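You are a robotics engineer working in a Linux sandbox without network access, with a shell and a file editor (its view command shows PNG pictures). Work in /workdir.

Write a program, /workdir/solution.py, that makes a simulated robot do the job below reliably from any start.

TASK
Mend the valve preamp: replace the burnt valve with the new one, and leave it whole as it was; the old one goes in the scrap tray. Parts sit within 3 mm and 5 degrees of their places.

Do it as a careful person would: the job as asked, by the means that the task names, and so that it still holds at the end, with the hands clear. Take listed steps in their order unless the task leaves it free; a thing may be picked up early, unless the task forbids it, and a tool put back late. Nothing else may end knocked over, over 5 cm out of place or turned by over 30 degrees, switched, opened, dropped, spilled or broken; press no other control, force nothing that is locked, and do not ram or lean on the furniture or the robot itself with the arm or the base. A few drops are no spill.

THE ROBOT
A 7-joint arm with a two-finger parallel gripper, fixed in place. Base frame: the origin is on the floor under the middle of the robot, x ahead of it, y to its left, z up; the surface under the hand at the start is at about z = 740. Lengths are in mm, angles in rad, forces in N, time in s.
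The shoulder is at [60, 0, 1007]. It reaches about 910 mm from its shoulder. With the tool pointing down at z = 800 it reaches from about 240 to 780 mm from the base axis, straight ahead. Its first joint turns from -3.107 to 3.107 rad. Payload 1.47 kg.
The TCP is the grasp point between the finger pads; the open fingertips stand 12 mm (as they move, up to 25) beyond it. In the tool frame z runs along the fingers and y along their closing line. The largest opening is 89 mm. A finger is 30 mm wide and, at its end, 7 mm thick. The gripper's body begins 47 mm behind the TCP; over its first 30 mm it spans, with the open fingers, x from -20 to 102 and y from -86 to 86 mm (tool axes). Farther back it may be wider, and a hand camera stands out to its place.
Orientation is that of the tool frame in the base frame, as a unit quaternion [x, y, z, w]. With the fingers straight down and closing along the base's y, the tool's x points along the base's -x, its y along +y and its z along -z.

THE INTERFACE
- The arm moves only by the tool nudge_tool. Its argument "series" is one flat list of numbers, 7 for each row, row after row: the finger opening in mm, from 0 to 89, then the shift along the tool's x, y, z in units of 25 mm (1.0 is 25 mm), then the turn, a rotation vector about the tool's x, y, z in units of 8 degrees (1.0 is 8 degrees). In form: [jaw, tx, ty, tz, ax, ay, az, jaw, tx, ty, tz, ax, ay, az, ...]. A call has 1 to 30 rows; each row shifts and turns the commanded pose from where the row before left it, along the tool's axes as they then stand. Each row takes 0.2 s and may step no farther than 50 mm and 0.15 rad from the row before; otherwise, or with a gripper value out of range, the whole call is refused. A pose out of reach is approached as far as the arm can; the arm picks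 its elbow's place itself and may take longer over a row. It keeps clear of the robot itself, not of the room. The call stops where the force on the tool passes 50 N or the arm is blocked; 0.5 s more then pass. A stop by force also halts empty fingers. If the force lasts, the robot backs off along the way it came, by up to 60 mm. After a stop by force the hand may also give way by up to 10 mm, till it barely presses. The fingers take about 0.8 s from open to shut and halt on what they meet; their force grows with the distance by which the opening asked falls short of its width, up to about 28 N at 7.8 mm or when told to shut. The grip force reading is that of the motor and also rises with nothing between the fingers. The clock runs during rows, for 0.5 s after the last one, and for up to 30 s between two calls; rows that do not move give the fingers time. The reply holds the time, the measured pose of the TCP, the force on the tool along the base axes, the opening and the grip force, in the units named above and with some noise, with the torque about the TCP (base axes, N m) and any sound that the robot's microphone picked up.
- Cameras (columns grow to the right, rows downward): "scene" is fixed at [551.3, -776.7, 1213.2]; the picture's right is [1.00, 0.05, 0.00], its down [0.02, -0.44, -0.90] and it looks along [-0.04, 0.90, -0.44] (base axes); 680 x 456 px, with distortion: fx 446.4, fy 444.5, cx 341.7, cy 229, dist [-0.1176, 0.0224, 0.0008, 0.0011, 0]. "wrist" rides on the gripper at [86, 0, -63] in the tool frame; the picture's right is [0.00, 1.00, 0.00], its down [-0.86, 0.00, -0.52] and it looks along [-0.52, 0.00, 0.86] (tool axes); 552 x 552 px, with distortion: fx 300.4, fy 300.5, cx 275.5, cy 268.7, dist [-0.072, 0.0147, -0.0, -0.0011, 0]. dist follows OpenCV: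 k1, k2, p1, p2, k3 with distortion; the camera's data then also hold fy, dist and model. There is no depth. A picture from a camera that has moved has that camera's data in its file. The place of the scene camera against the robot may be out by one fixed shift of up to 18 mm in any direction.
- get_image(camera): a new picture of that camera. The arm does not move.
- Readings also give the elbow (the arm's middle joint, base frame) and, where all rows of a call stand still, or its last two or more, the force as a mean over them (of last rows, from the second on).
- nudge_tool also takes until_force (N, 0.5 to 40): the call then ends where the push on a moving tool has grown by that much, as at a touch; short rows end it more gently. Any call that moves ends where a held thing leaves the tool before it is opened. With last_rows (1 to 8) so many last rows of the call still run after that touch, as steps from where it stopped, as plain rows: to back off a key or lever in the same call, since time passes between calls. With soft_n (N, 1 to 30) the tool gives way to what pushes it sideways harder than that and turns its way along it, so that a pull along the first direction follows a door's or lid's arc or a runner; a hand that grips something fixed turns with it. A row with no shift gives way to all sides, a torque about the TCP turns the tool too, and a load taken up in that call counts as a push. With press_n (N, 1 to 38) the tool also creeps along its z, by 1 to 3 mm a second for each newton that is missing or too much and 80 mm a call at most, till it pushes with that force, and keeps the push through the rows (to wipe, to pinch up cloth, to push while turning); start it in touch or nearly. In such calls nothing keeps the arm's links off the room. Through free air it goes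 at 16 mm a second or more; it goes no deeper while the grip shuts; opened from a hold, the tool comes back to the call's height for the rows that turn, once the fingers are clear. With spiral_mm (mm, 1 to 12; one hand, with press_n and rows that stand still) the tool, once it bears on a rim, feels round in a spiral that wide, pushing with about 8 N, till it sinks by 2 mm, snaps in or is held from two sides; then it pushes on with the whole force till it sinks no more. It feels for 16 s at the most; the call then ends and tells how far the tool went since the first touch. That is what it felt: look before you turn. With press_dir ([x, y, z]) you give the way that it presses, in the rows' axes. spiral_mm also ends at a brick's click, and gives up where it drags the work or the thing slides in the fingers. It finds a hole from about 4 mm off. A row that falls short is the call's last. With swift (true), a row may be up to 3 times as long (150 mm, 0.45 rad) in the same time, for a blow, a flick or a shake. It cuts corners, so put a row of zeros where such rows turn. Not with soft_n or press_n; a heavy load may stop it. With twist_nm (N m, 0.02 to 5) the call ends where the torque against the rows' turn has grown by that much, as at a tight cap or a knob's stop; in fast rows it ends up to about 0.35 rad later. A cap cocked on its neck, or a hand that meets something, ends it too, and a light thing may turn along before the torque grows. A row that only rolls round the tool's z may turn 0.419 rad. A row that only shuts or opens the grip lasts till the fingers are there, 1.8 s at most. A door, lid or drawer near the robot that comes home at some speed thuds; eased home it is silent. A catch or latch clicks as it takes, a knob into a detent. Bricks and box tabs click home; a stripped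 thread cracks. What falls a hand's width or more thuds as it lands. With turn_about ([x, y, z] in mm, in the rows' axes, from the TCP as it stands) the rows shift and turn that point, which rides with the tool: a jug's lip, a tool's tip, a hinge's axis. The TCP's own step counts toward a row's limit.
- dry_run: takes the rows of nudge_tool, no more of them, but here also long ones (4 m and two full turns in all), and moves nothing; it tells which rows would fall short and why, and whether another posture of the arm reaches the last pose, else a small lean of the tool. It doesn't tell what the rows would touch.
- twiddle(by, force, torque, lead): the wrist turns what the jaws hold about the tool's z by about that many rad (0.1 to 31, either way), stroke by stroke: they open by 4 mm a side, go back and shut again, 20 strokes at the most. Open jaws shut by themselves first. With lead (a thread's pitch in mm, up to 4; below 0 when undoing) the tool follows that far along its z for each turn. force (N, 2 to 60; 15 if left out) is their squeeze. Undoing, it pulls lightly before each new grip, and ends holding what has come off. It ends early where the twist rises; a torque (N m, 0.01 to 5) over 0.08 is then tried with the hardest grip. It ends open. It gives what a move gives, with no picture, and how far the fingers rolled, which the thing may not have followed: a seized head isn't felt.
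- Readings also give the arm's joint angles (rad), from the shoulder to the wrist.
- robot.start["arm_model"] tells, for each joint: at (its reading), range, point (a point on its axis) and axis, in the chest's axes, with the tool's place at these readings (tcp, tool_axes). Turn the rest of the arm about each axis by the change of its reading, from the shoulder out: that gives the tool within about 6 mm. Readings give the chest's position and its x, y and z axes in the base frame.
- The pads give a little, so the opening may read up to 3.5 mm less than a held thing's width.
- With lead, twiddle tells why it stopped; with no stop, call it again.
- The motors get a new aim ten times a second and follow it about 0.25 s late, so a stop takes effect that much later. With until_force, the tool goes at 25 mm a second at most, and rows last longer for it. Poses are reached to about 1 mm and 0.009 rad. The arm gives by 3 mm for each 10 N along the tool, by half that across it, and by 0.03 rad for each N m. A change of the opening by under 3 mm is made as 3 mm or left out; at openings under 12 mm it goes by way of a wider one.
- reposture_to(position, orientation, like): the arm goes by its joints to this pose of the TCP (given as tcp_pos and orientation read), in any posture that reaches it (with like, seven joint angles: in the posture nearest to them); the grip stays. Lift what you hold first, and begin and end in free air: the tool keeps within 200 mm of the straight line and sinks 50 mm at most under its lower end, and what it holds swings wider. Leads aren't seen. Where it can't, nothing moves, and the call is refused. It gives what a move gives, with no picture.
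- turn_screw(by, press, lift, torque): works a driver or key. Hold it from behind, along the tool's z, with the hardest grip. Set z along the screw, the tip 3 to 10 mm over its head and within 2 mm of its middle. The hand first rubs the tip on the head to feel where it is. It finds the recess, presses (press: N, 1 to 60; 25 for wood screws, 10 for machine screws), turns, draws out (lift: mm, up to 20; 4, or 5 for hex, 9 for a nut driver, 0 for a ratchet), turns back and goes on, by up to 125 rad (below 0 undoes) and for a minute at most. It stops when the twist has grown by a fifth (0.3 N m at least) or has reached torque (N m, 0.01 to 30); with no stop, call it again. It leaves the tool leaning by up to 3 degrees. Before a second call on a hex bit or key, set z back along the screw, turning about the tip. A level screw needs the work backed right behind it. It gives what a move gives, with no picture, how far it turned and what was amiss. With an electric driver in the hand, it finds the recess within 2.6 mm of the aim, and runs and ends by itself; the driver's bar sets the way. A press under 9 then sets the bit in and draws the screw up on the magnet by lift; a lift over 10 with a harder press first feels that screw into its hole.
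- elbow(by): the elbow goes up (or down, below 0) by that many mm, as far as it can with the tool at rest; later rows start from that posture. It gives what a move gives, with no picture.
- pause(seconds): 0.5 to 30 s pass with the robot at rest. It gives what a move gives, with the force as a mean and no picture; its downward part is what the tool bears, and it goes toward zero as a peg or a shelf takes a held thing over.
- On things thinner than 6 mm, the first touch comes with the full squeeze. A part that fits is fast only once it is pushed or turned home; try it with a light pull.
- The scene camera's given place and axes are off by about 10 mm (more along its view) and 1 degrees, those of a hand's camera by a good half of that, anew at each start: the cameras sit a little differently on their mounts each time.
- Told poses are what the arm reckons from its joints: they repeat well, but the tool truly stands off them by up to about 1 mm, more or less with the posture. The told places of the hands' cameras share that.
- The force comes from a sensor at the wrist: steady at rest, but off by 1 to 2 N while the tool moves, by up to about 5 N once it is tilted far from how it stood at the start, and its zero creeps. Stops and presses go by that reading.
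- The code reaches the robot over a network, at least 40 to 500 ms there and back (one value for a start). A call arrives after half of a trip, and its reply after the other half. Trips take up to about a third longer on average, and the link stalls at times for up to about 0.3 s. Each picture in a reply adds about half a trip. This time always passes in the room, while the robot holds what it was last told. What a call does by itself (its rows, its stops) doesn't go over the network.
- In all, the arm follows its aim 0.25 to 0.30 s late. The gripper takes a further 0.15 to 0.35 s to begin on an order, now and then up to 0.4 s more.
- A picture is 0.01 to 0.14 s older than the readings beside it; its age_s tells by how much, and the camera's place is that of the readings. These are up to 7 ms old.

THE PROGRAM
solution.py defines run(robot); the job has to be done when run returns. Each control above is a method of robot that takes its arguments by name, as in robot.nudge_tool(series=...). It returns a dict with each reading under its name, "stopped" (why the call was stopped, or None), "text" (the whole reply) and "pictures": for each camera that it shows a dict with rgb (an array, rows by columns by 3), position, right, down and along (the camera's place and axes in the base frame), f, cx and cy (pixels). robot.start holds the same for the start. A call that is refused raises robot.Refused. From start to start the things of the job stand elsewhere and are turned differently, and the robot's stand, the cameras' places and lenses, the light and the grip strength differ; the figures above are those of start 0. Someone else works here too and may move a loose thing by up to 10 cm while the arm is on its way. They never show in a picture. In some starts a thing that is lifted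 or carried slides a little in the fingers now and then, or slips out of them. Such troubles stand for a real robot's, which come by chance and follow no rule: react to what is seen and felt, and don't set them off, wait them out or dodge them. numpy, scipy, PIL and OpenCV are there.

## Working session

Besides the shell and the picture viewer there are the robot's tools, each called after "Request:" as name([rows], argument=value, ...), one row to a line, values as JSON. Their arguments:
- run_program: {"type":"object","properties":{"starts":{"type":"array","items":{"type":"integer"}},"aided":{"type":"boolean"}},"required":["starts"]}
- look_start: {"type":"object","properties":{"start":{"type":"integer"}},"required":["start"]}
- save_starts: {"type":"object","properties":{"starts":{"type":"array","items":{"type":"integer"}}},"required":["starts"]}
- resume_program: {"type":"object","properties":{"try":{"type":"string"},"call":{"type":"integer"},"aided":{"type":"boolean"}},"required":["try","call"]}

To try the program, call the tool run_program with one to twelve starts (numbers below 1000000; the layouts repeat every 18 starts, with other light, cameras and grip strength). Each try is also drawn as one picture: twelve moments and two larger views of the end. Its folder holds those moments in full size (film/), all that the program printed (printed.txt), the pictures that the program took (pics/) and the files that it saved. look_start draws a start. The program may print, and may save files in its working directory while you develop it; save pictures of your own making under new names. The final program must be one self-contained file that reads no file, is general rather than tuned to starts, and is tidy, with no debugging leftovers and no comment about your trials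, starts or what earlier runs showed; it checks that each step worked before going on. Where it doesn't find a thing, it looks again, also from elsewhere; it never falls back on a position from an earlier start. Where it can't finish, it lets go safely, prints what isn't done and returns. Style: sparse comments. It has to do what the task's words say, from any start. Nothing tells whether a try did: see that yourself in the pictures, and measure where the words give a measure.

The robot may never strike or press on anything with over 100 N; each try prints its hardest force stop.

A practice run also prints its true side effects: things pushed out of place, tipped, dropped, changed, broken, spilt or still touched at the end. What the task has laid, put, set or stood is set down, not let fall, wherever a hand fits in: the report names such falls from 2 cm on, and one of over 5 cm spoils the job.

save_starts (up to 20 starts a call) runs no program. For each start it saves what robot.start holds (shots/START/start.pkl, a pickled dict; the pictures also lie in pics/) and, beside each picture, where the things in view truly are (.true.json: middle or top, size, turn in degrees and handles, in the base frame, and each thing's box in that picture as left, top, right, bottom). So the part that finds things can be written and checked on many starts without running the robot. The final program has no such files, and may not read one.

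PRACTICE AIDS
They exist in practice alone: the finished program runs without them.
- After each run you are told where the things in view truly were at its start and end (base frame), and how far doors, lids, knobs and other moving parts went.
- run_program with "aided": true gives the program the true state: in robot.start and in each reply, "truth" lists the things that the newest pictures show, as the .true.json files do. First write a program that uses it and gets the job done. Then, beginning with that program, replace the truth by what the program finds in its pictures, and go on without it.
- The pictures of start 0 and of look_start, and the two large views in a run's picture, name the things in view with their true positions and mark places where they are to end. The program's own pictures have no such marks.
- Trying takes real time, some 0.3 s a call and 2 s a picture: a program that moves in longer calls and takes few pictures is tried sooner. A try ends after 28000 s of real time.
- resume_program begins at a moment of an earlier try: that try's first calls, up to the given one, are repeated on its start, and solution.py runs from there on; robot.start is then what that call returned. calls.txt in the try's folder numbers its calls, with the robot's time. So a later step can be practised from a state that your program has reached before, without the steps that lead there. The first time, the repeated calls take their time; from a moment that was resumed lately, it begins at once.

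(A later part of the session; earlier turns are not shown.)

```bash
cd /workdir; sed -n 1,330p dev/p6_job.py
```

```text
# ---------------------------------------------------------------- grasps

SPINS = rad(np.arange(0, 360, 15))
OPENING = {"cage": 50.0, "can": 62.0, "old valve": 50.0, "new valve": 50.0}
WIDTH = {"cage": 26.0, "can": 41.0, "old valve": 29.0, "new valve": 29.0}
HEIGHT = {"cage": 122.0, "can": 87.0, "old valve": 66.0, "new valve": 66.0}
# Heights over its seat at which a part may catch on the way down.
CATCHES = {"cage": (92, 6), "can": (81, 35, 15), "old valve": (14,), "new valve": (14,)}


def hold(name, tilt, spin=0.0, depth=15.0):
    """Tool pose in a thing's frame, tilted from its axis, with a corner of the pads that deep past the axis."""
    R = ry(tilt) @ rx(np.pi)
    side = 1 if tilt >= 0 else -1
    corner = R @ [-15 * side * (1 if abs(tilt) <= np.pi / 2 else -1), 0, 24.5]
    along = np.interp(abs(tilt), rad([0, 30, 45, 60, 75, 90, 91, 110]), [31, 38, 42, 48, 52, 52, 24, 28])
    along += {"cage": 73.5, "can": 20}.get(name, 0)
    return pose(rotation=rz(spin)) @ pose([-side * depth, 0, along] - corner, R)


def standing_holds(name, tilts, depth=15.0):
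    return [(hold(name, rad(tilt), spin, depth), cost) for tilt, cost in tilts for spin in SPINS]


def lying_holds(name, tilts, rolls=(0,)):
    return [(hold(name, rad(tilt), rad(roll) + np.pi * (tilt < 0), 12.5 - 0.33 * abs(roll)), cost + abs(roll) / 12)
            for tilt, cost in tilts for roll in rolls]


def laid(ground, grasp, roll=0.0):
    """Pose of a valve that lies at a place with the hand above it."""
    return ground @ LYING @ pose(rotation=rz(roll - heading(-grasp[:3, 2])))


def centred(in_hand, name):
    """The pads bring a round thing's axis into the plane between them."""
    middle = carry(in_hand, (HEIGHT[name] - 22) * UP) * [1, 0, 1]
    axis = in_hand[:3, 2]
    R = turn(np.cross(axis, unit(axis * [1, 0, 1]))) @ in_hand[:3, :3]
    return pose(middle - (HEIGHT[name] - 22) * R[:, 2], R)


def ground_of(T, floor):
    """The place on a floor of a valve that lies there."""
    return pose([*carry(T, 26 * UP)[:2], floor], rz(heading(T[:3, 2])))


# ---------------------------------------------------------------- the job

class Job:
    def __init__(self, robot):
        self.robot = robot
        self.arm = Arm(robot)
        self.things = self.arm.things
        self.at = {"cage": "preamp", "can": "preamp", "old valve": "preamp", "new valve": "table"}
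        self.fast = {"cage", "can", "old valve"}
        self.wood = 0.0
        self.overview, self.round_views = [], []
        self.table = None

    # ------------------------------------------------------------ looking

    def bearing(self, T):
        return heading(T[:3, 3] - self.arm.kin.shoulder)

    def seat(self, name):
        return shifted(self.things["preamp"], SEAT[name] * UP)

    def move_with(self, name, T):
        """Note a thing's new place, and that of what stands on it."""
        motion = T @ inverse(self.things[name]) if name in self.things else np.eye(4)
        self.things[name] = T
        for other, where in self.at.items():
            if where == name and other in self.things:
                self.things[other] = motion @ self.things[other]

    def scenery(self, name=None):
        """What may hide a thing, the load of the hand included."""
        things = without(self.things, name)
        if self.arm.held not in (None, name):
            things[self.arm.held] = self.arm.tool @ self.arm.in_hand
        return things

    def search(self, name, look, views, centre, radius, floor=TABLE, ignore=()):
        """Places where the views show a thing, the likeliest first, with their scores and outline shares."""
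        hiding = without(self.scenery(name), *ignore)
        rest = LYING if "valve" in look else np.eye(4)
        found = []
        for score, ground in candidates(look, views, self.wood, hiding, centre, radius, floor):
            motion, share = fit({name: ground @ rest}, views, self.scenery(name), ground, FLAT)
            found.append((score, share, motion @ ground))
        return sorted(found, key=lambda f: -f[0] ** 2 * (0.3 + f[1]))

    def look_down(self, azimuth, reach=580):
        target = [*(self.arm.kin.shoulder + reach * rz(azimuth)[:, 0])[:2], TABLE]
        self.overview.append(self.arm.look(target, 470, (90, 78), azimuth + np.pi, 0.3))

    def find_preamp(self):
        arm = self.arm
        scene = arm.picture("scene")
        _, guess = candidates("preamp", [scene], wood_pink([scene]), {}, np.array([300.0, 0.0]), 750, count=1)[0]
        middle = self.bearing(guess @ pose([50, 12, 0]))
        self.things.clear()
        self.overview = []
        for azimuths in (middle + np.array([-0.55, 0, 0.55]), (-1.4, -0.7, 0, 0.7, 1.4)):
            for azimuth in azimuths:
                self.look_down(azimuth)
            self.wood = wood_pink(self.overview)
            for _, P in candidates("preamp", self.overview, self.wood, {}, np.array([300.0, 0.0]), 700):
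                if candidates("cage", self.overview, self.wood, {}, P[:2, 3], 25, TABLE + SEAT["cage"])[0][0] > 0.7:
                    self.things["preamp"] = P
                    self.things.update({name: self.seat(name) for name in ("cage", "can", "old valve")})
                    return
        raise Trouble("the preamp is not in sight")

    def calibrate(self):
        """Find the hand camera's true place, and the preamp's, from views all round the cage."""
        arm, P = self.arm, self.things["preamp"]
        self.round_views = []
        for spin in (2.1, 0, -2.1):
            arm.travel(pose(P[:3, 3] + 240 * UP, rz(self.bearing(P) + np.pi + spin) @ DOWN))
            self.round_views.append(arm.picture())
        share, arm.mount, P = agree(self.overview + self.round_views, self.wood, P)
        self.move_with("preamp", P)
        if share < 0.7:
            raise Trouble("the views of the preamp do not agree")

    def find_the_rest(self):
        P = self.things["preamp"]
        for name, look, radius, least in (("leaflet", "leaflet", 700, 0.55), ("tray", "tray", 650, 0.75),
                                          ("holder", "holder", 650, 0.8)):
            for offset, reach in ((0.3, 750), (-0.3, 750), (1.1, 580), (-1.1, 580), (None, None)):
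                score, share, T = self.search(name, look, self.overview, P[:2, 3], radius)[0]
                if score > least and share > 0.35:
                    self.things[name] = T
                    break
                if offset is None:
                    raise Trouble(f"the {name} is not in sight")
                self.look_down(self.bearing(P) + offset, reach)
        self.table = table_map(self.overview + self.round_views, self.wood, self.things)
        self.hunt("new valve", P[:3, 3], 600, self.overview)

    def hunt(self, name, centre, radius, views=()):
        """Find a valve that lies on the table."""
        views = list(views)
        for offset in (0, 0.35, -0.35, 0.9, -0.9):
            if offset or not views:
                self.look_down(self.bearing(pose(centre)) + offset)
                views.append(self.overview[-1])
            tried = []
            for score, _, ground in self.search(name, "valve", views, centre[:2], radius):
                if score > 0.55 and all(apart(ground, T) > 40 for T in tried):
                    tried.append(ground)
                    if self.inspect_lying(name, ground[:3, 3], 130):
                        return
        raise Trouble(f"the {name} is not in sight")

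    def inspect_lying(self, name, centre, radius, floor=TABLE):
        try:
            view = self.arm.look([*centre[:2], floor + 16], 210, things=without(self.things, name))
        except Trouble:
            return False
        score, share, ground = self.search(name, "near valve", [view], centre[:2], radius, floor)[0]
        if score > 0.78 and share > 0.45:
            self.things[name] = ground @ LYING
            self.at[name] = "table"
            return True
        return False

    def relocate(self, name):
        """Look for a thing that stands on the table, near where it was."""
        was = self.things[name]
        riders = [other for other, where in self.at.items() if where == name]
        height = {"preamp": 54, "cage": 110, "can": 86}.get(name, 22)
        distance = 380 if name == "preamp" else 290
        azimuth, sector = None, np.pi
        for extra in (0, 60, 120):
            view = self.arm.look(was[:3, 3] + height * UP, distance + extra, azimuth=azimuth, sector=sector,
                                 things=without(self.things, name, *riders))
            score, share, T = self.search(name, name, [view], was[:2, 3], 130 + extra, ignore=riders)[0]
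            if score > 0.62 and share > 0.55:
                spin = heading(T[:3, 0]) - heading(was[:3, 0])
                spin = 0 if name == "can" else wrap(spin, 2 * np.pi / LOOKS[name][1])
                self.move_with(name, pose(T[:3, 3], rz(heading(was[:3, 0]) + spin)))
                return
            azimuth, sector = heading(view.camera[:3, 2]) + np.pi, 2.0
        raise Trouble(f"the {name} is not in sight")

    def confirm(self, name, view):
        """Refine the place of a thing in a near view. False if it is not there."""
        T = self.things[name]
        parts, frame, slack, least = {name: T}, T, [3, 3, 0.7, 0, 0, 0.04], 0.45
        if name == "preamp":
            inside = [other for other, where in self.at.items() if where == "preamp"]
            parts.update({} if "cage" in inside else {"plate": T} if inside else {"plate": T, "socket": T})
            parts.update({other: self.things[other] for other in ("cage", "can") if other in inside and other in self.fast})
            if "cage" in parts:
                parts.pop("can", None)
        elif "valve" in name:
            least = 0.3
            if self.at[name] == "table":
                frame = ground_of(T, TABLE)
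            else:
                slack = [1, 1, 0.7, 0, 0, 0]
        elif name == "can":
            slack = [3, 3, 0.7, 0, 0, 0]
        motion, share = fit(parts, [view], self.scenery(name), frame, slack, (12, 8, 5, 3, 2.5, 2))
        if share < least or apart(motion @ frame, frame) > 8:
            return False
        self.move_with(name, motion @ T)
        return True

    def follow(self, view):
        """See how the load sits in the hand, which it may have slid in."""
        arm, name = self.arm, self.arm.held
        T, pads = view.tool @ arm.in_hand, view.tool @ pose([0, 0, 10])
        spins = (-0.1, 0, 0.1) if name == "cage" else (0,)

        def match(x, along, pivot, spin, slack):
            start = shifted(nudged(pads, np.array([x, 0, 0, 0, pivot, 0])), along * T[:3, 2]) @ inverse(pads)
            start = start @ T @ pose(rotation=rz(spin))
            slack = [*slack, 0.04 if name == "cage" else 0.003]
            motion, share = fit({name: start}, [view], {}, pads, slack, (9, 6, 4, 3, 2, 2))
            return share, motion @ start

        share, best = match(0, 0, 0, 0, [1, 0.4, 1, 0.003, 0.008])
        for pivots, play, margin in (((0,), 0.008, 0.04), ((-0.25, -0.15, -0.06, 0.06, 0.15, 0.25), 0.06, 0.1)):
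            if share + margin < 0.95:
                starts = product((-4, 0, 4), (-16, -12, -8, -4, 0, 4), pivots, spins)
                slid = max((match(*start, [3, 0.4, 3, 0.003, play]) for start in starts), key=lambda m: m[0])
                if slid[0] > share + margin:
                    share, best = slid
        arm.in_hand = inverse(view.tool) @ best
        return share

    def read_stripe(self, azimuths):
        """Look at the standing new valve from these sides till its stripe is seen."""
        name = "new valve"
        for azimuth in azimuths:
            T = self.things[name]
            try:
                view = self.arm.look(T[:3, 3] + 22 * UP, 150, (48, 58, 38), heading(T[:3, 1]) + azimuth, 0.55,
                                     without(self.things, name), 1.5)
            except Trouble:
                continue
            if not (self.confirm(self.at[name], view) and self.confirm(name, view)):
                raise Trouble("the new valve is not where it was")
            angle, contrast = stripe_angle(view, self.things[name], self.scenery(name))
            if contrast > 0.45:
                self.things[name] = self.things[name] @ pose(rotation=rz(angle))
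                return True
        return False

    # ------------------------------------------------------------ planning

    def spots(self, room, count=8):
        """Bare places on the table within easy reach, away from the things and from the ways to them."""
        shoulder, P = self.arm.kin.shoulder, self.things["preamp"]
        points, inside = self.table
        grid = points[..., :2]
        clear = gap(points + 15 * UP, self.things, table=False)
        reach = np.linalg.norm(grid - shoulder[:2], axis=2)
        cost = (np.linalg.norm(grid - P[:2, 3], axis=2) / 300 + ramp(clear, room + 110, room) * 2
                + ramp(inside, room + 60, room - 30) * 1.5 + ramp(reach, 560, 700) * 3 + ramp(reach, 380, 280) * 3)
        for name in ("holder", "tray"):
            way = self.things[name][:2, 3] - grid
            cost += 2.5 * ramp(np.linalg.norm(way - 90 * unit(self.things[name][:2, 3] - shoulder[:2]), axis=2), 260, 120)
        cost[(inside < room - 30) | (clear < room + 10)] = np.inf
        found = []
        while len(found) < count and np.isfinite(cost.min()):
            k = np.unravel_index(cost.argmin(), cost.shape)
            found.append((points[k], cost[k]))
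            cost[np.linalg.norm(grid - grid[k], axis=2) < 60] = np.inf
        return found

    def rate(self, poses, name, things, lift):
        """How awkward it is to work at each of these tool poses and to rise from there."""
        unique, back = np.unique(np.round(poses, 5) + 0.0, axis=0, return_inverse=True)
        q, cost = self.arm.kin.solve(unique)
        for height in (0, 0.4 * lift, lift):
            ok = np.flatnonzero(np.isfinite(cost))
            if len(ok):
                q[ok], awkward = self.arm.kin.solve([shifted(T, height * UP) for T in unique[ok]], q[ok])
                fingers, rest = self.arm.clearance(q[ok], OPENING[name], things)
                cost[ok] += np.where((fingers < 1.5) | (rest < 7), np.inf,
                                     0.2 * awkward + ramp(rest, 30, 7) + 0.5 * ramp(fingers, 10, 2))
        return cost[back.ravel()]

    def lift_for(self, name, where):
        return CATCHES[name][0] + 28 if where in ("preamp", "holder") else 45

    def plan(self, name, holds, where, targets):
        """The best grasp and target. targets(grasp) lists poses of the thing with their costs."""
        arm = self.arm
        if arm.held == name:
            holds = [(inverse(arm.in_hand), 0.0)]
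        else:
            costs = self.rate(np.array([self.things[name] @ G for G, _ in holds]), name, self.things,
                              self.lift_for(name, self.at[name]))
            holds = [(G, cost + extra) for (G, extra), cost in zip(holds, costs) if np.isfinite(cost)]
        options = [(G, T, cost + extra) for G, cost in holds for T, extra in targets(G)]
        if options:
            costs = self.rate(np.array([T @ G for G, T, _ in options]), name, without(self.things, name),
                              self.lift_for(name, where)) + [cost for _, _, cost in options]
            if np.isfinite(costs.min()):
                return options[costs.argmin()][:2]
        raise NoWay(f"the hand cannot take the {name} to the {where}")

    # ------------------------------------------------------------ handling

    def pick(self, name, grasp):
        arm, where = self.arm, self.at[name]
        arm.grip(OPENING[name])
        arm.travel(shifted(self.things[name] @ grasp, 40 * UP))
        view = arm.picture()
        mark = where if where in self.things else name
        if not self.confirm(mark, view):
            raise Trouble(f"the {mark} is not where it was")
        goal = self.things[name] @ grasp
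        arm.settle(shifted(goal, 30 * UP), 1.0)
        arm.expect(arm.line(goal, 6, until_force=8))
        arm.settle(goal, 0.7)
        arm.grip(0)
        if abs(arm.width - WIDTH[name]) > 4:
            raise Trouble(f"the fingers did not close on the {name}")
        arm.held, arm.in_hand = name, centred(inverse(arm.tool) @ self.things.pop(name), name)
        self.at[name] = "hand"
        self.fast.discard(name)
        arm.expect(arm.line(shifted(arm.aim, 16 * UP), 2.5))
        arm.expect(arm.line(shifted(arm.aim, (self.lift_for(name, where) - 16) * UP), 12))
```

```bash
cd /workdir; sed -n 331,800p dev/p6_job.py; cat dev/p9_dev.py; cat dev/sum.sh; cat dev/rl.py
```

```text
    def hover(self, name, where, target):
        """Carry the load over its target and check both. Returns the target as seen from there."""
        arm = self.arm
        arm.travel(shifted(target @ inverse(arm.in_hand), self.lift_for(name, where) * UP))
        view = arm.picture()
        self.follow(view)
        if where in self.things:
            was = self.things[where]
            if not self.confirm(where, view):
                self.relocate(where)
                raise Trouble(f"the {where} was not where it had been")
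            target = self.things[where] @ inverse(was) @ target
        return target

    def lower(self, target, catches=(), force=5):
        """Lower the load by touch. Where it catches on a rim, look again and feel round for the way in."""
        arm = self.arm
        offsets = [radius * rz(2 * np.pi * k / n)[:, 0] for radius, n in ((0, 1), (1.3, 6), (2.6, 12)) for k in range(n)]
        stages = [catch + 5 for catch in catches or (4,)] + [-7]
        tries = 0

        def goal(height):
            return shifted(target @ inverse(arm.in_hand), height * UP + offsets[tries])

        def above():
            return arm.tool[2, 3] - goal(0)[2, 3]

        arm.settle(goal(above()), 1.0)
        while True:
            height = next(h for h in stages if h < above() - 2 or h < 0)
            stopped = arm.line(shifted(arm.aim, (height - above()) * UP), 2 if height < 0 else 4, until_force=force)
            arm.check_load()
            if not stopped and height < 0:
                raise Trouble(f"nothing bears the {arm.held}")
            if not stopped:
                arm.settle(goal(height))
            elif above() < (4 if catches else 9):
                return
            elif catches and tries + 1 < len(offsets):
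                arm.line(shifted(arm.aim, 4 * UP))
                was = arm.in_hand
                if tries % 3 == 0:
                    self.follow(arm.picture())
                corner = [[30, 0, 0], [0, 30, 0]]
                slid = np.abs(carry(was, corner) - carry(arm.in_hand, corner)).max() > 1.5
                tries += 0 if slid and not tries else 1
                arm.settle(goal(above()))
            else:
                raise Trouble(f"the {arm.held} does not go down")

    def release(self, where):
        arm, name = self.arm, self.arm.held
        self.things[name] = arm.tool @ arm.in_hand
        self.at[name] = where
        arm.held = None
        arm.grip(OPENING[name])
        arm.expect(arm.line(shifted(arm.aim, 60 * UP), 15))

    def transfer(self, name, holds, where, targets):
        grasp, target = self.plan(name, holds, where, targets)
        if self.arm.held != name:
            self.pick(name, grasp)
            _, target = self.plan(name, None, where, targets)
        target = self.hover(name, where, target)
        self.arm.sounds = ""
        self.lower(target, CATCHES[name] if where in ("preamp", "holder") else (), 7 if where == "preamp" else 4)
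        self.release(where)
        self.things[name] = pose([*self.things[name][:2, 3], target[2, 3]], target[:3, :3])

    # ------------------------------------------------------------ the steps

    def upright_holds(self, name):
        tilts = {"cage": [(0, 0)], "can": [(0, 0), (15, 2), (-15, 2.5), (30, 3)]}.get(
            name, [(0, 0), (12, 0.5), (24, 1), (36, 1.6), (-12, 1.2), (-24, 2), (-36, 3)])
        return standing_holds(name, tilts)

    def park(self, name):
        spots = self.spots(70 if name == "cage" else 45)
        R = rz(heading(self.things["preamp"][:3, 0]))
        self.transfer(name, self.upright_holds(name), "table", lambda G: [
            (pose(place, rz(spin) @ R), cost + 0.3 * abs(spin)) for place, cost in spots for spin in (0, 0.8, -0.8)])

    def scrap(self):
        name = "old valve"
        tilts = [(45, 0), (35, 0.6), (55, 0.6)]
        holds = standing_holds(name, tilts, 11) if self.at[name] != "table" else lying_holds(name, tilts + [(70, 0), (90, 0)])
        self.transfer(name, holds, "tray", lambda G: [
            (laid(self.things["tray"] @ pose(4 * UP, rz(spin)), G, roll), abs(np.sin(spin)) + 6 * abs(roll))
            for spin in SPINS for roll in (0, 0.17, -0.17)])

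    def stand_up(self):
        name, holder = "new valve", self.things["holder"]
        outward = self.bearing(holder)
        try:
            self.transfer(name, lying_holds(name, [(45, 0), (35, 0.8), (52, 0.8)]), "holder", lambda G: [
                (pose(holder[:3, 3] + 22 * UP, rz(spin)), 0.8 * np.sin(spin - outward)) for spin in SPINS])
        except NoWay:
            self.lay_handy()

    def lay_handy(self):
        """Lay the new valve where the hand can take it aslant."""
        name, spots = "new valve", self.spots(60)
        holds = lying_holds(name, [(90, 0), (-90, 0), (70, 0.2), (-70, 0.2), (110, 0.5), (-110, 0.5), (50, 0.3)],
                            (0, 10, -10, 20, -20))

        def targets(G):
            roll = wrap(heading(-G[:3, 2])) if self.arm.held is None else 0
            return [(laid(pose(place, rz(self.bearing(pose(place)) + np.pi + spin)), G, roll), cost + 0.5 * abs(spin))
                    for place, cost in spots for spin in (0, 0.6, -0.6)]

        self.transfer(name, holds, "table", targets)
        self.locate(name)

    def put_in(self, name):
        if name == "new valve" and self.at[name] == "holder" and not self.read_stripe((0, 1.2, -1.2, 2.4, -2.4)):
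            self.transfer(name, self.upright_holds(name), "holder", lambda G: [
                (self.spun(name, spin), 3 - abs(spin)) for spin in (0.7, 1.1, 1.5, 2, 2.5)])
            return
        self.transfer(name, self.upright_holds(name), "preamp", lambda G: [(self.seat(name), 0)])

    def spun(self, name, spin):
        T = self.things[name] if name in self.things else self.arm.tool @ self.arm.in_hand
        return pose(self.things["holder"][:3, 3] + 22 * UP, rz(heading(T[:3, 0]) + spin))

    def push_home(self, name):
        arm = self.arm
        if name == "new valve":
            if not self.read_stripe((0, 0, 0.8, -0.8)):
                raise Trouble("the stripe is not in sight")
            if abs(wrap(heading(self.things[name][:3, 0]) - heading(self.things["preamp"][:3, 0]))) > rad(2.5):
                self.put_in(name)
                return
        opening = 20.0 if name == "can" else 0.0
        top = self.seat(name)[:3, 3] + (HEIGHT[name] + finger_length(opening)) * UP
        poses = np.array([pose(top, rz(spin) @ DOWN) for spin in SPINS])
        swing = [np.linalg.norm(turn_of(T[:3, :3].T @ arm.aim[:3, :3])) for T in poses]
        goal = poses[np.argmin(self.rate(poses, name, without(self.things, name), 40) + swing)]
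        arm.travel(shifted(goal, 25 * UP))
        arm.grip(opening)
        arm.settle(shifted(goal, 8 * UP), 0.7)
        for force in (3, 22, 26, 30):
            if force > 3 and "snap" in arm.sounds:
                break
            arm.line(shifted(arm.aim, -22 * UP), 2 if force == 3 else 1, until_force=force)
        arm.line(shifted(arm.aim, 8 * UP), 3)
        arm.line(shifted(arm.aim, 35 * UP), 15)
        if "snap" not in arm.sounds:
            raise Trouble(f"the {name} did not snap home")
        self.fast.add(name)
        self.things[name] = self.seat(name)

    def locate(self, name):
        """Look afresh for a loose thing."""
        where, T = self.at[name], self.things[name]
        if where in self.things:
            self.relocate(where)
        elif "valve" not in name:
            self.relocate(name)
        else:
            centre = carry(T, 26 * UP)
            if not self.inspect_lying(name, centre, 130):
                del self.things[name]
                self.hunt(name, centre, 350)

    def find_fallen(self, name, T):
        azimuth = None
        for _ in range(3):
            view = self.arm.look([*T[:2, 3], TABLE + 60], 330, (75, 60), azimuth, np.pi if azimuth is None else 0.6, {})
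            azimuth = heading(view.camera[:3, 2]) + 2.1
        raise Trouble("lost")

    def recover(self, name):
        arm = self.arm
        if arm.held and arm.width < WIDTH[name] - 6:
            T = arm.tool @ arm.in_hand
            arm.held = None
            arm.line(shifted(arm.aim, 60 * UP), 10)
            arm.grip(89)
            self.find_fallen(name, T)
        if not arm.held:
            arm.grip(OPENING[name])
        arm.line(shifted(arm.aim, 60 * UP), 10)
        if not arm.held:
            self.locate(name)

    def next_step(self):
        at = self.at
        if at["old valve"] != "tray":
            if at["new valve"] in ("table", "hand"):
                return "new valve", self.stand_up
            for name in ("cage", "can"):
                if at[name] != "table":
                    return name, lambda: self.park(name)
            return "old valve", self.scrap
        for name in ("new valve", "can", "cage"):
            if name in self.fast:
                continue
            if at[name] == "preamp":
                return name, lambda: self.push_home(name)
            if name == "new valve" and at[name] == "table":
                return name, self.stand_up
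            return name, lambda: self.put_in(name)
        return None, None

    def work(self):
        self.find_preamp()
        self.calibrate()
        self.find_the_rest()
        for _ in range(16):
            name, step = self.next_step()
            if step is None:
                break
            try:
                step()
            except Trouble:
                self.recover(name)
        self.arm.line(shifted(self.arm.aim, 80 * UP))


def run(robot):
    Job(robot).work()


# ---- development wrapper
import pickle, time, traceback
np.set_printoptions(precision=1, suppress=True, linewidth=220)
import builtins
_OUT = open('log.txt', 'w')
def print(*a, **k):
    t = ' '.join(str(x) for x in a); _OUT.write(t + '\n'); _OUT.flush()
    if t.startswith(('END', 'Not done', 'Done', 'Traceback')): builtins.print(t[-900:])
LOG = []; TRUTH = {}; _run = run; STATE = {}
TN = {'cage':'guard cage','can':'shield can','old valve':'burnt valve','new valve':'new valve','holder':'valve holder','tray':'scrap tray'}
def brief(T): return '%s yaw %.1f tilt %.1f' % (T[:3,3], np.degrees(heading(T[:3,0])), np.degrees(np.arccos(np.clip(T[2,2],-1,1))))
class Spy:
    def __init__(s, robot): s.r = robot; s.n = 0
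    def __getattr__(s, k):
        f = getattr(s.r, k)
        if not callable(f) or k == 'Refused': return f
        def call(**kw):
            o = f(**kw); s.n += 1
            for t in o.get('truth') or []: TRUTH[t['name']] = t
            job = STATE.get('job')
            if k == 'get_image' and job:
                a = job.arm
                LOG.append(dict(n=s.n, pic=o['pictures'][kw['camera']], camera=kw['camera'], tool=a.tool, width=a.width, truth=o.get('truth'), mount=a.mount.copy(), things={k: v.copy() for k, v in job.things.items()},
                                held=a.held, in_hand=a.in_hand, at=dict(job.at), fast=set(job.fast), wood=job.wood, stack=[f.name for f in traceback.extract_stack()[-12:]]))
                print('      [%d] picture #%d' % (s.n, len(LOG) - 1))
            elif o.get('stopped') or o.get('heard'):
                print('      [%d] %s %s F %s w %s heard %s | %s' % (s.n, k, np.array(o['tcp_pos']), np.array(o['force']), o['width'], o.get('heard'), (o['stopped'] or '').replace('the force on the tool changed by as much as was asked','touch')[:50]))
            return o
        return call
def watch(cls, name, after=None):
    f = getattr(cls, name)
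    def g(self, *a, **k):
        head = '%s(%s)' % (name, ','.join(x for x in a if isinstance(x, str)))
        if after is None: print('== %s t=%.0f call %d' % (head, STATE['job'].arm.reply['time'], STATE['spy'].n))
        STATE['mark'] = len(STATE.setdefault('shares', [])); t0 = time.process_time(); before = dict(STATE['job'].things); ih = STATE['job'].arm.in_hand
        try: r = f(self, *a, **k)
        except Trouble as e:
            print('   !! %s: %s' % (head, e)); raise
        if after: print('   %s %s [%.1fs]' % (head, after(self, a, r, before, ih), time.process_time() - t0))
        return r
    setattr(cls, name, g)
_fit = fit
def fit(*a, **k):
    r = _fit(*a, **k); STATE.setdefault('shares', []).append(r[1]); return r
_sa = stripe_angle
def stripe_angle(*a):
    r = _sa(*a); print('   stripe %.1f contrast %.2f' % (np.degrees(r[0]), r[1])); return r
def tdesc(n):
    t = TRUTH.get(TN.get(n)); return '' if not t else ' | truth %s yaw %s tilt %s' % (t.get('centre') or t.get('top'), t.get('yaw'), t.get('tilt'))
def ihd(s, a, r, b, ih):
    n = s.arm.held; d = inverse(ih) @ s.arm.in_hand; T = s.arm.tool @ s.arm.in_hand
    return 'share %.2f (first %.2f) moved %s rot %s middle %s%s' % (r, STATE['shares'][STATE['mark']], d[:3,3], np.degrees(turn_of(d[:3,:3])), carry(T, {'cage':61,'can':43}.get(n,26)*UP), tdesc(n))
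for n in ('find_preamp','find_the_rest','park','scrap','stand_up','lay_handy','put_in','push_home','locate','relocate','hunt','pick','lower','recover','final_check','find_fallen'):
    if hasattr(Job, n): watch(Job, n)
watch(Job, 'calibrate', lambda s,a,r,b,ih: 'share %.2f mount %s %s preamp %s%s' % (STATE['shares'][-1], s.arm.mount[:3], np.degrees(s.arm.mount[3:]), brief(s.things['preamp']), tdesc('cage')))
watch(Job, 'search', lambda s,a,r,b,ih: ' | '.join('%.2f %.2f %s %.0f' % (x[0], x[1], x[2][:2,3], np.degrees(heading(x[2][:3,0]))) for x in r[:2]) + tdesc(a[0]))
watch(Job, 'confirm', lambda s,a,r,b,ih: '%s share %.2f moved %s %.1f' % (r, STATE['shares'][-1], (s.things[a[0]] - b[a[0]])[:3,3], np.degrees(turn_of(s.things[a[0]][:3,:3] @ b[a[0]][:3,:3].T)[2])))
watch(Job, 'follow', ihd)
watch(Job, 'plan', lambda s,a,r,b,ih: 'tilt %.0f spin %.0f target %s' % (np.degrees(np.arctan2(-r[0][2,0], -r[0][2,2])), np.degrees(heading(np.cross(UP, r[0][:3,1]))), brief(r[1])))
watch(Job, 'release', lambda s,a,r,b,ih: ' '.join('%s %s' % (n, brief(T)) for n, T in s.things.items() if n not in b))
_init = Job.__init__
def init(self, robot): _init(self, robot); STATE['job'] = self
Job.__init__ = init
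def run(robot):
    STATE['spy'] = Spy(robot)
    try: _run(STATE['spy'])
    except Exception: print('Traceback ' + traceback.format_exc()[-500:])
    finally:
        pickle.dump(LOG, open('log.pkl', 'wb')); print('END t=%.0f calls %d pics %d cpu %.0f' % (STATE['job'].arm.reply['time'], STATE['spy'].n, len(LOG), time.process_time()))
#!/bin/bash
for d in /workdir/runs/$1*; do echo "--- $(basename $d): pecks $(awk '/== lower/{n=0;f=1} f&&/touch/{n++} /release|!!/{if(f)printf "%d ",n-1;f=0}' $d/log.txt) | $(tail -1 $d/log.txt)"; grep -E '!!|False|left the|thud|crack|INJECT|find_fallen' $d/log.txt | grep -v -E '!! (park|scrap|put_in|stand_up|lay_handy|recover)' | cut -c1-${2:-130} | uniq | head -${3:-12}; done
"""tools for logs of real runs"""
import sys,glob,pickle,importlib
sys.path.insert(0,'/workdir/dev')
import numpy as np, cv2
np.set_printoptions(precision=2,suppress=True,linewidth=200)
import final as C
def load(run):
    f=glob.glob(('/workdir/runs/%s*/log.pkl'%run).replace('/*',''))[0]
    return pickle.load(open(f,'rb'))
def view(e):
    v=C.View(e['pic'],e['tool'] if e['camera']=='wrist' else None,e['width'])
    if e['camera']=='wrist': v.mount=e['mount']
    return v
def overlay(v,parts,things={},centre=None,half=120,sc=2,colour=(0,255,0),im=None):
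    if im is None: im=cv2.resize(v.rgb[...,::-1].astype(np.uint8),None,fx=sc,fy=sc,interpolation=cv2.INTER_CUBIC)
    around={**things,**{n:T for n,T in parts.items() if n in C.SOLIDS}}
    for n,T in parts.items():
        rows=C.visible_outline(v,n,T,around)
        for u in v.pixels(C.carry(T,rows[:,:3])):
            cv2.circle(im,tuple(np.round(((u+0.5)*sc-0.5)*16).astype(int)),16,colour,-1,cv2.LINE_AA,4)
    if centre is not None:
        c=np.clip(v.pixels(np.array(centre,float)),half,v.size-half).astype(int)
        im=im[int((c[1]-half)*sc):int((c[1]+half)*sc),int((c[0]-half)*sc):int((c[0]+half)*sc)]
    return im
def sheet(ims,cols,out='/workdir/m.png'):
    h=max(i.shape[0] for i in ims); w=max(i.shape[1] for i in ims)
    ims=[cv2.copyMakeBorder(i,0,h-i.shape[0],0,w-i.shape[1],0) for i in ims]
    while len(ims)%cols: ims.append(np.zeros_like(ims[0]))
    cv2.imwrite(out,np.vstack([np.hstack(ims[i:i+cols]) for i in range(0,len(ims),cols)]))
def show(L,idx,cols=3,sc=1):
    ims=[]
    for i in idx:
        e=L[i]; v=view(e); parts=dict(e['things'])
        if e['held']: parts[e['held']]=e['tool']@e['in_hand']
        im=overlay(v,parts,sc=sc); cv2.putText(im,'%d %s'%(i,' '.join(s for s in e['stack'] if s not in('g','call','picture','run','<lambda>','work','look'))[-50:]),(4,16),0,0.5,(255,255,255),1); ims.append(im)
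    sheet(ims,cols)
if __name__=='__main__':
    L=load(sys.argv[1]); idx=[int(a) for a in sys.argv[4:]] or range(len(L))
    show(L,idx,int(sys.argv[2]),float(sys.argv[3]))
def fit_dims(make,p0,obs,owner=lambda p:[],reaches=(8,6,4,3,2,2),prior=5.):
    p=np.array(p0,float)
    for reach in reaches:
        found=[]
        for v,T,things in obs:
            eye=C.carry(C.inverse(T),v.eye); rows=make(p,eye)
            seen=v.shows(C.carry(T,rows[:,:3]),things)
            for s in owner(p): seen&=~s.hides(eye,rows[:,:3],-0.35)
            if seen.sum(): found.append((v,T,eye,seen,*C.trace(v,rows[seen],T,reach)))
        def res(p): return np.concatenate([((v.pixels(C.carry(T,make(p,eye)[seen][:,:3]))-uv)*ac).sum(1) for v,T,eye,seen,uv,ac,tr in found])
        tr=np.concatenate([f[-1] for f in found]); r=res(p); J=np.array([res(p+0.01*e)-r for e in np.eye(len(p))]).T/0.01
        st=np.zeros(len(p))
        for sc in reach*np.array([1,.6,.4,.3,.3]):
            w=tr/(1+((r+J@st)/sc)**2)**2
            st=-np.linalg.solve(J.T@(J*w[:,None])+np.eye(len(p))/prior**2,J.T@(w*r))
        p+=st
    r=r+J@st
    return p,round(np.mean(np.abs(r)<1),2),round(np.median(np.abs(r)),2),len(r)
def recal(run):
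    L=load(run); n=next(i for i,e in enumerate(L) if 'inspect_lying' in e['stack']); k=max(i for i in range(n) if 'calibrate' in L[i]['stack'])
    s,m,P=C.agree([view(e) for e in L[1:k+1]],L[n]['wood'],L[n]['things']['preamp'])
    for e in L: e['mount']=m
    return L,P,s
def step_of(e): return [s for s in e['stack'] if s not in('g','call','picture','look')][-1]
```

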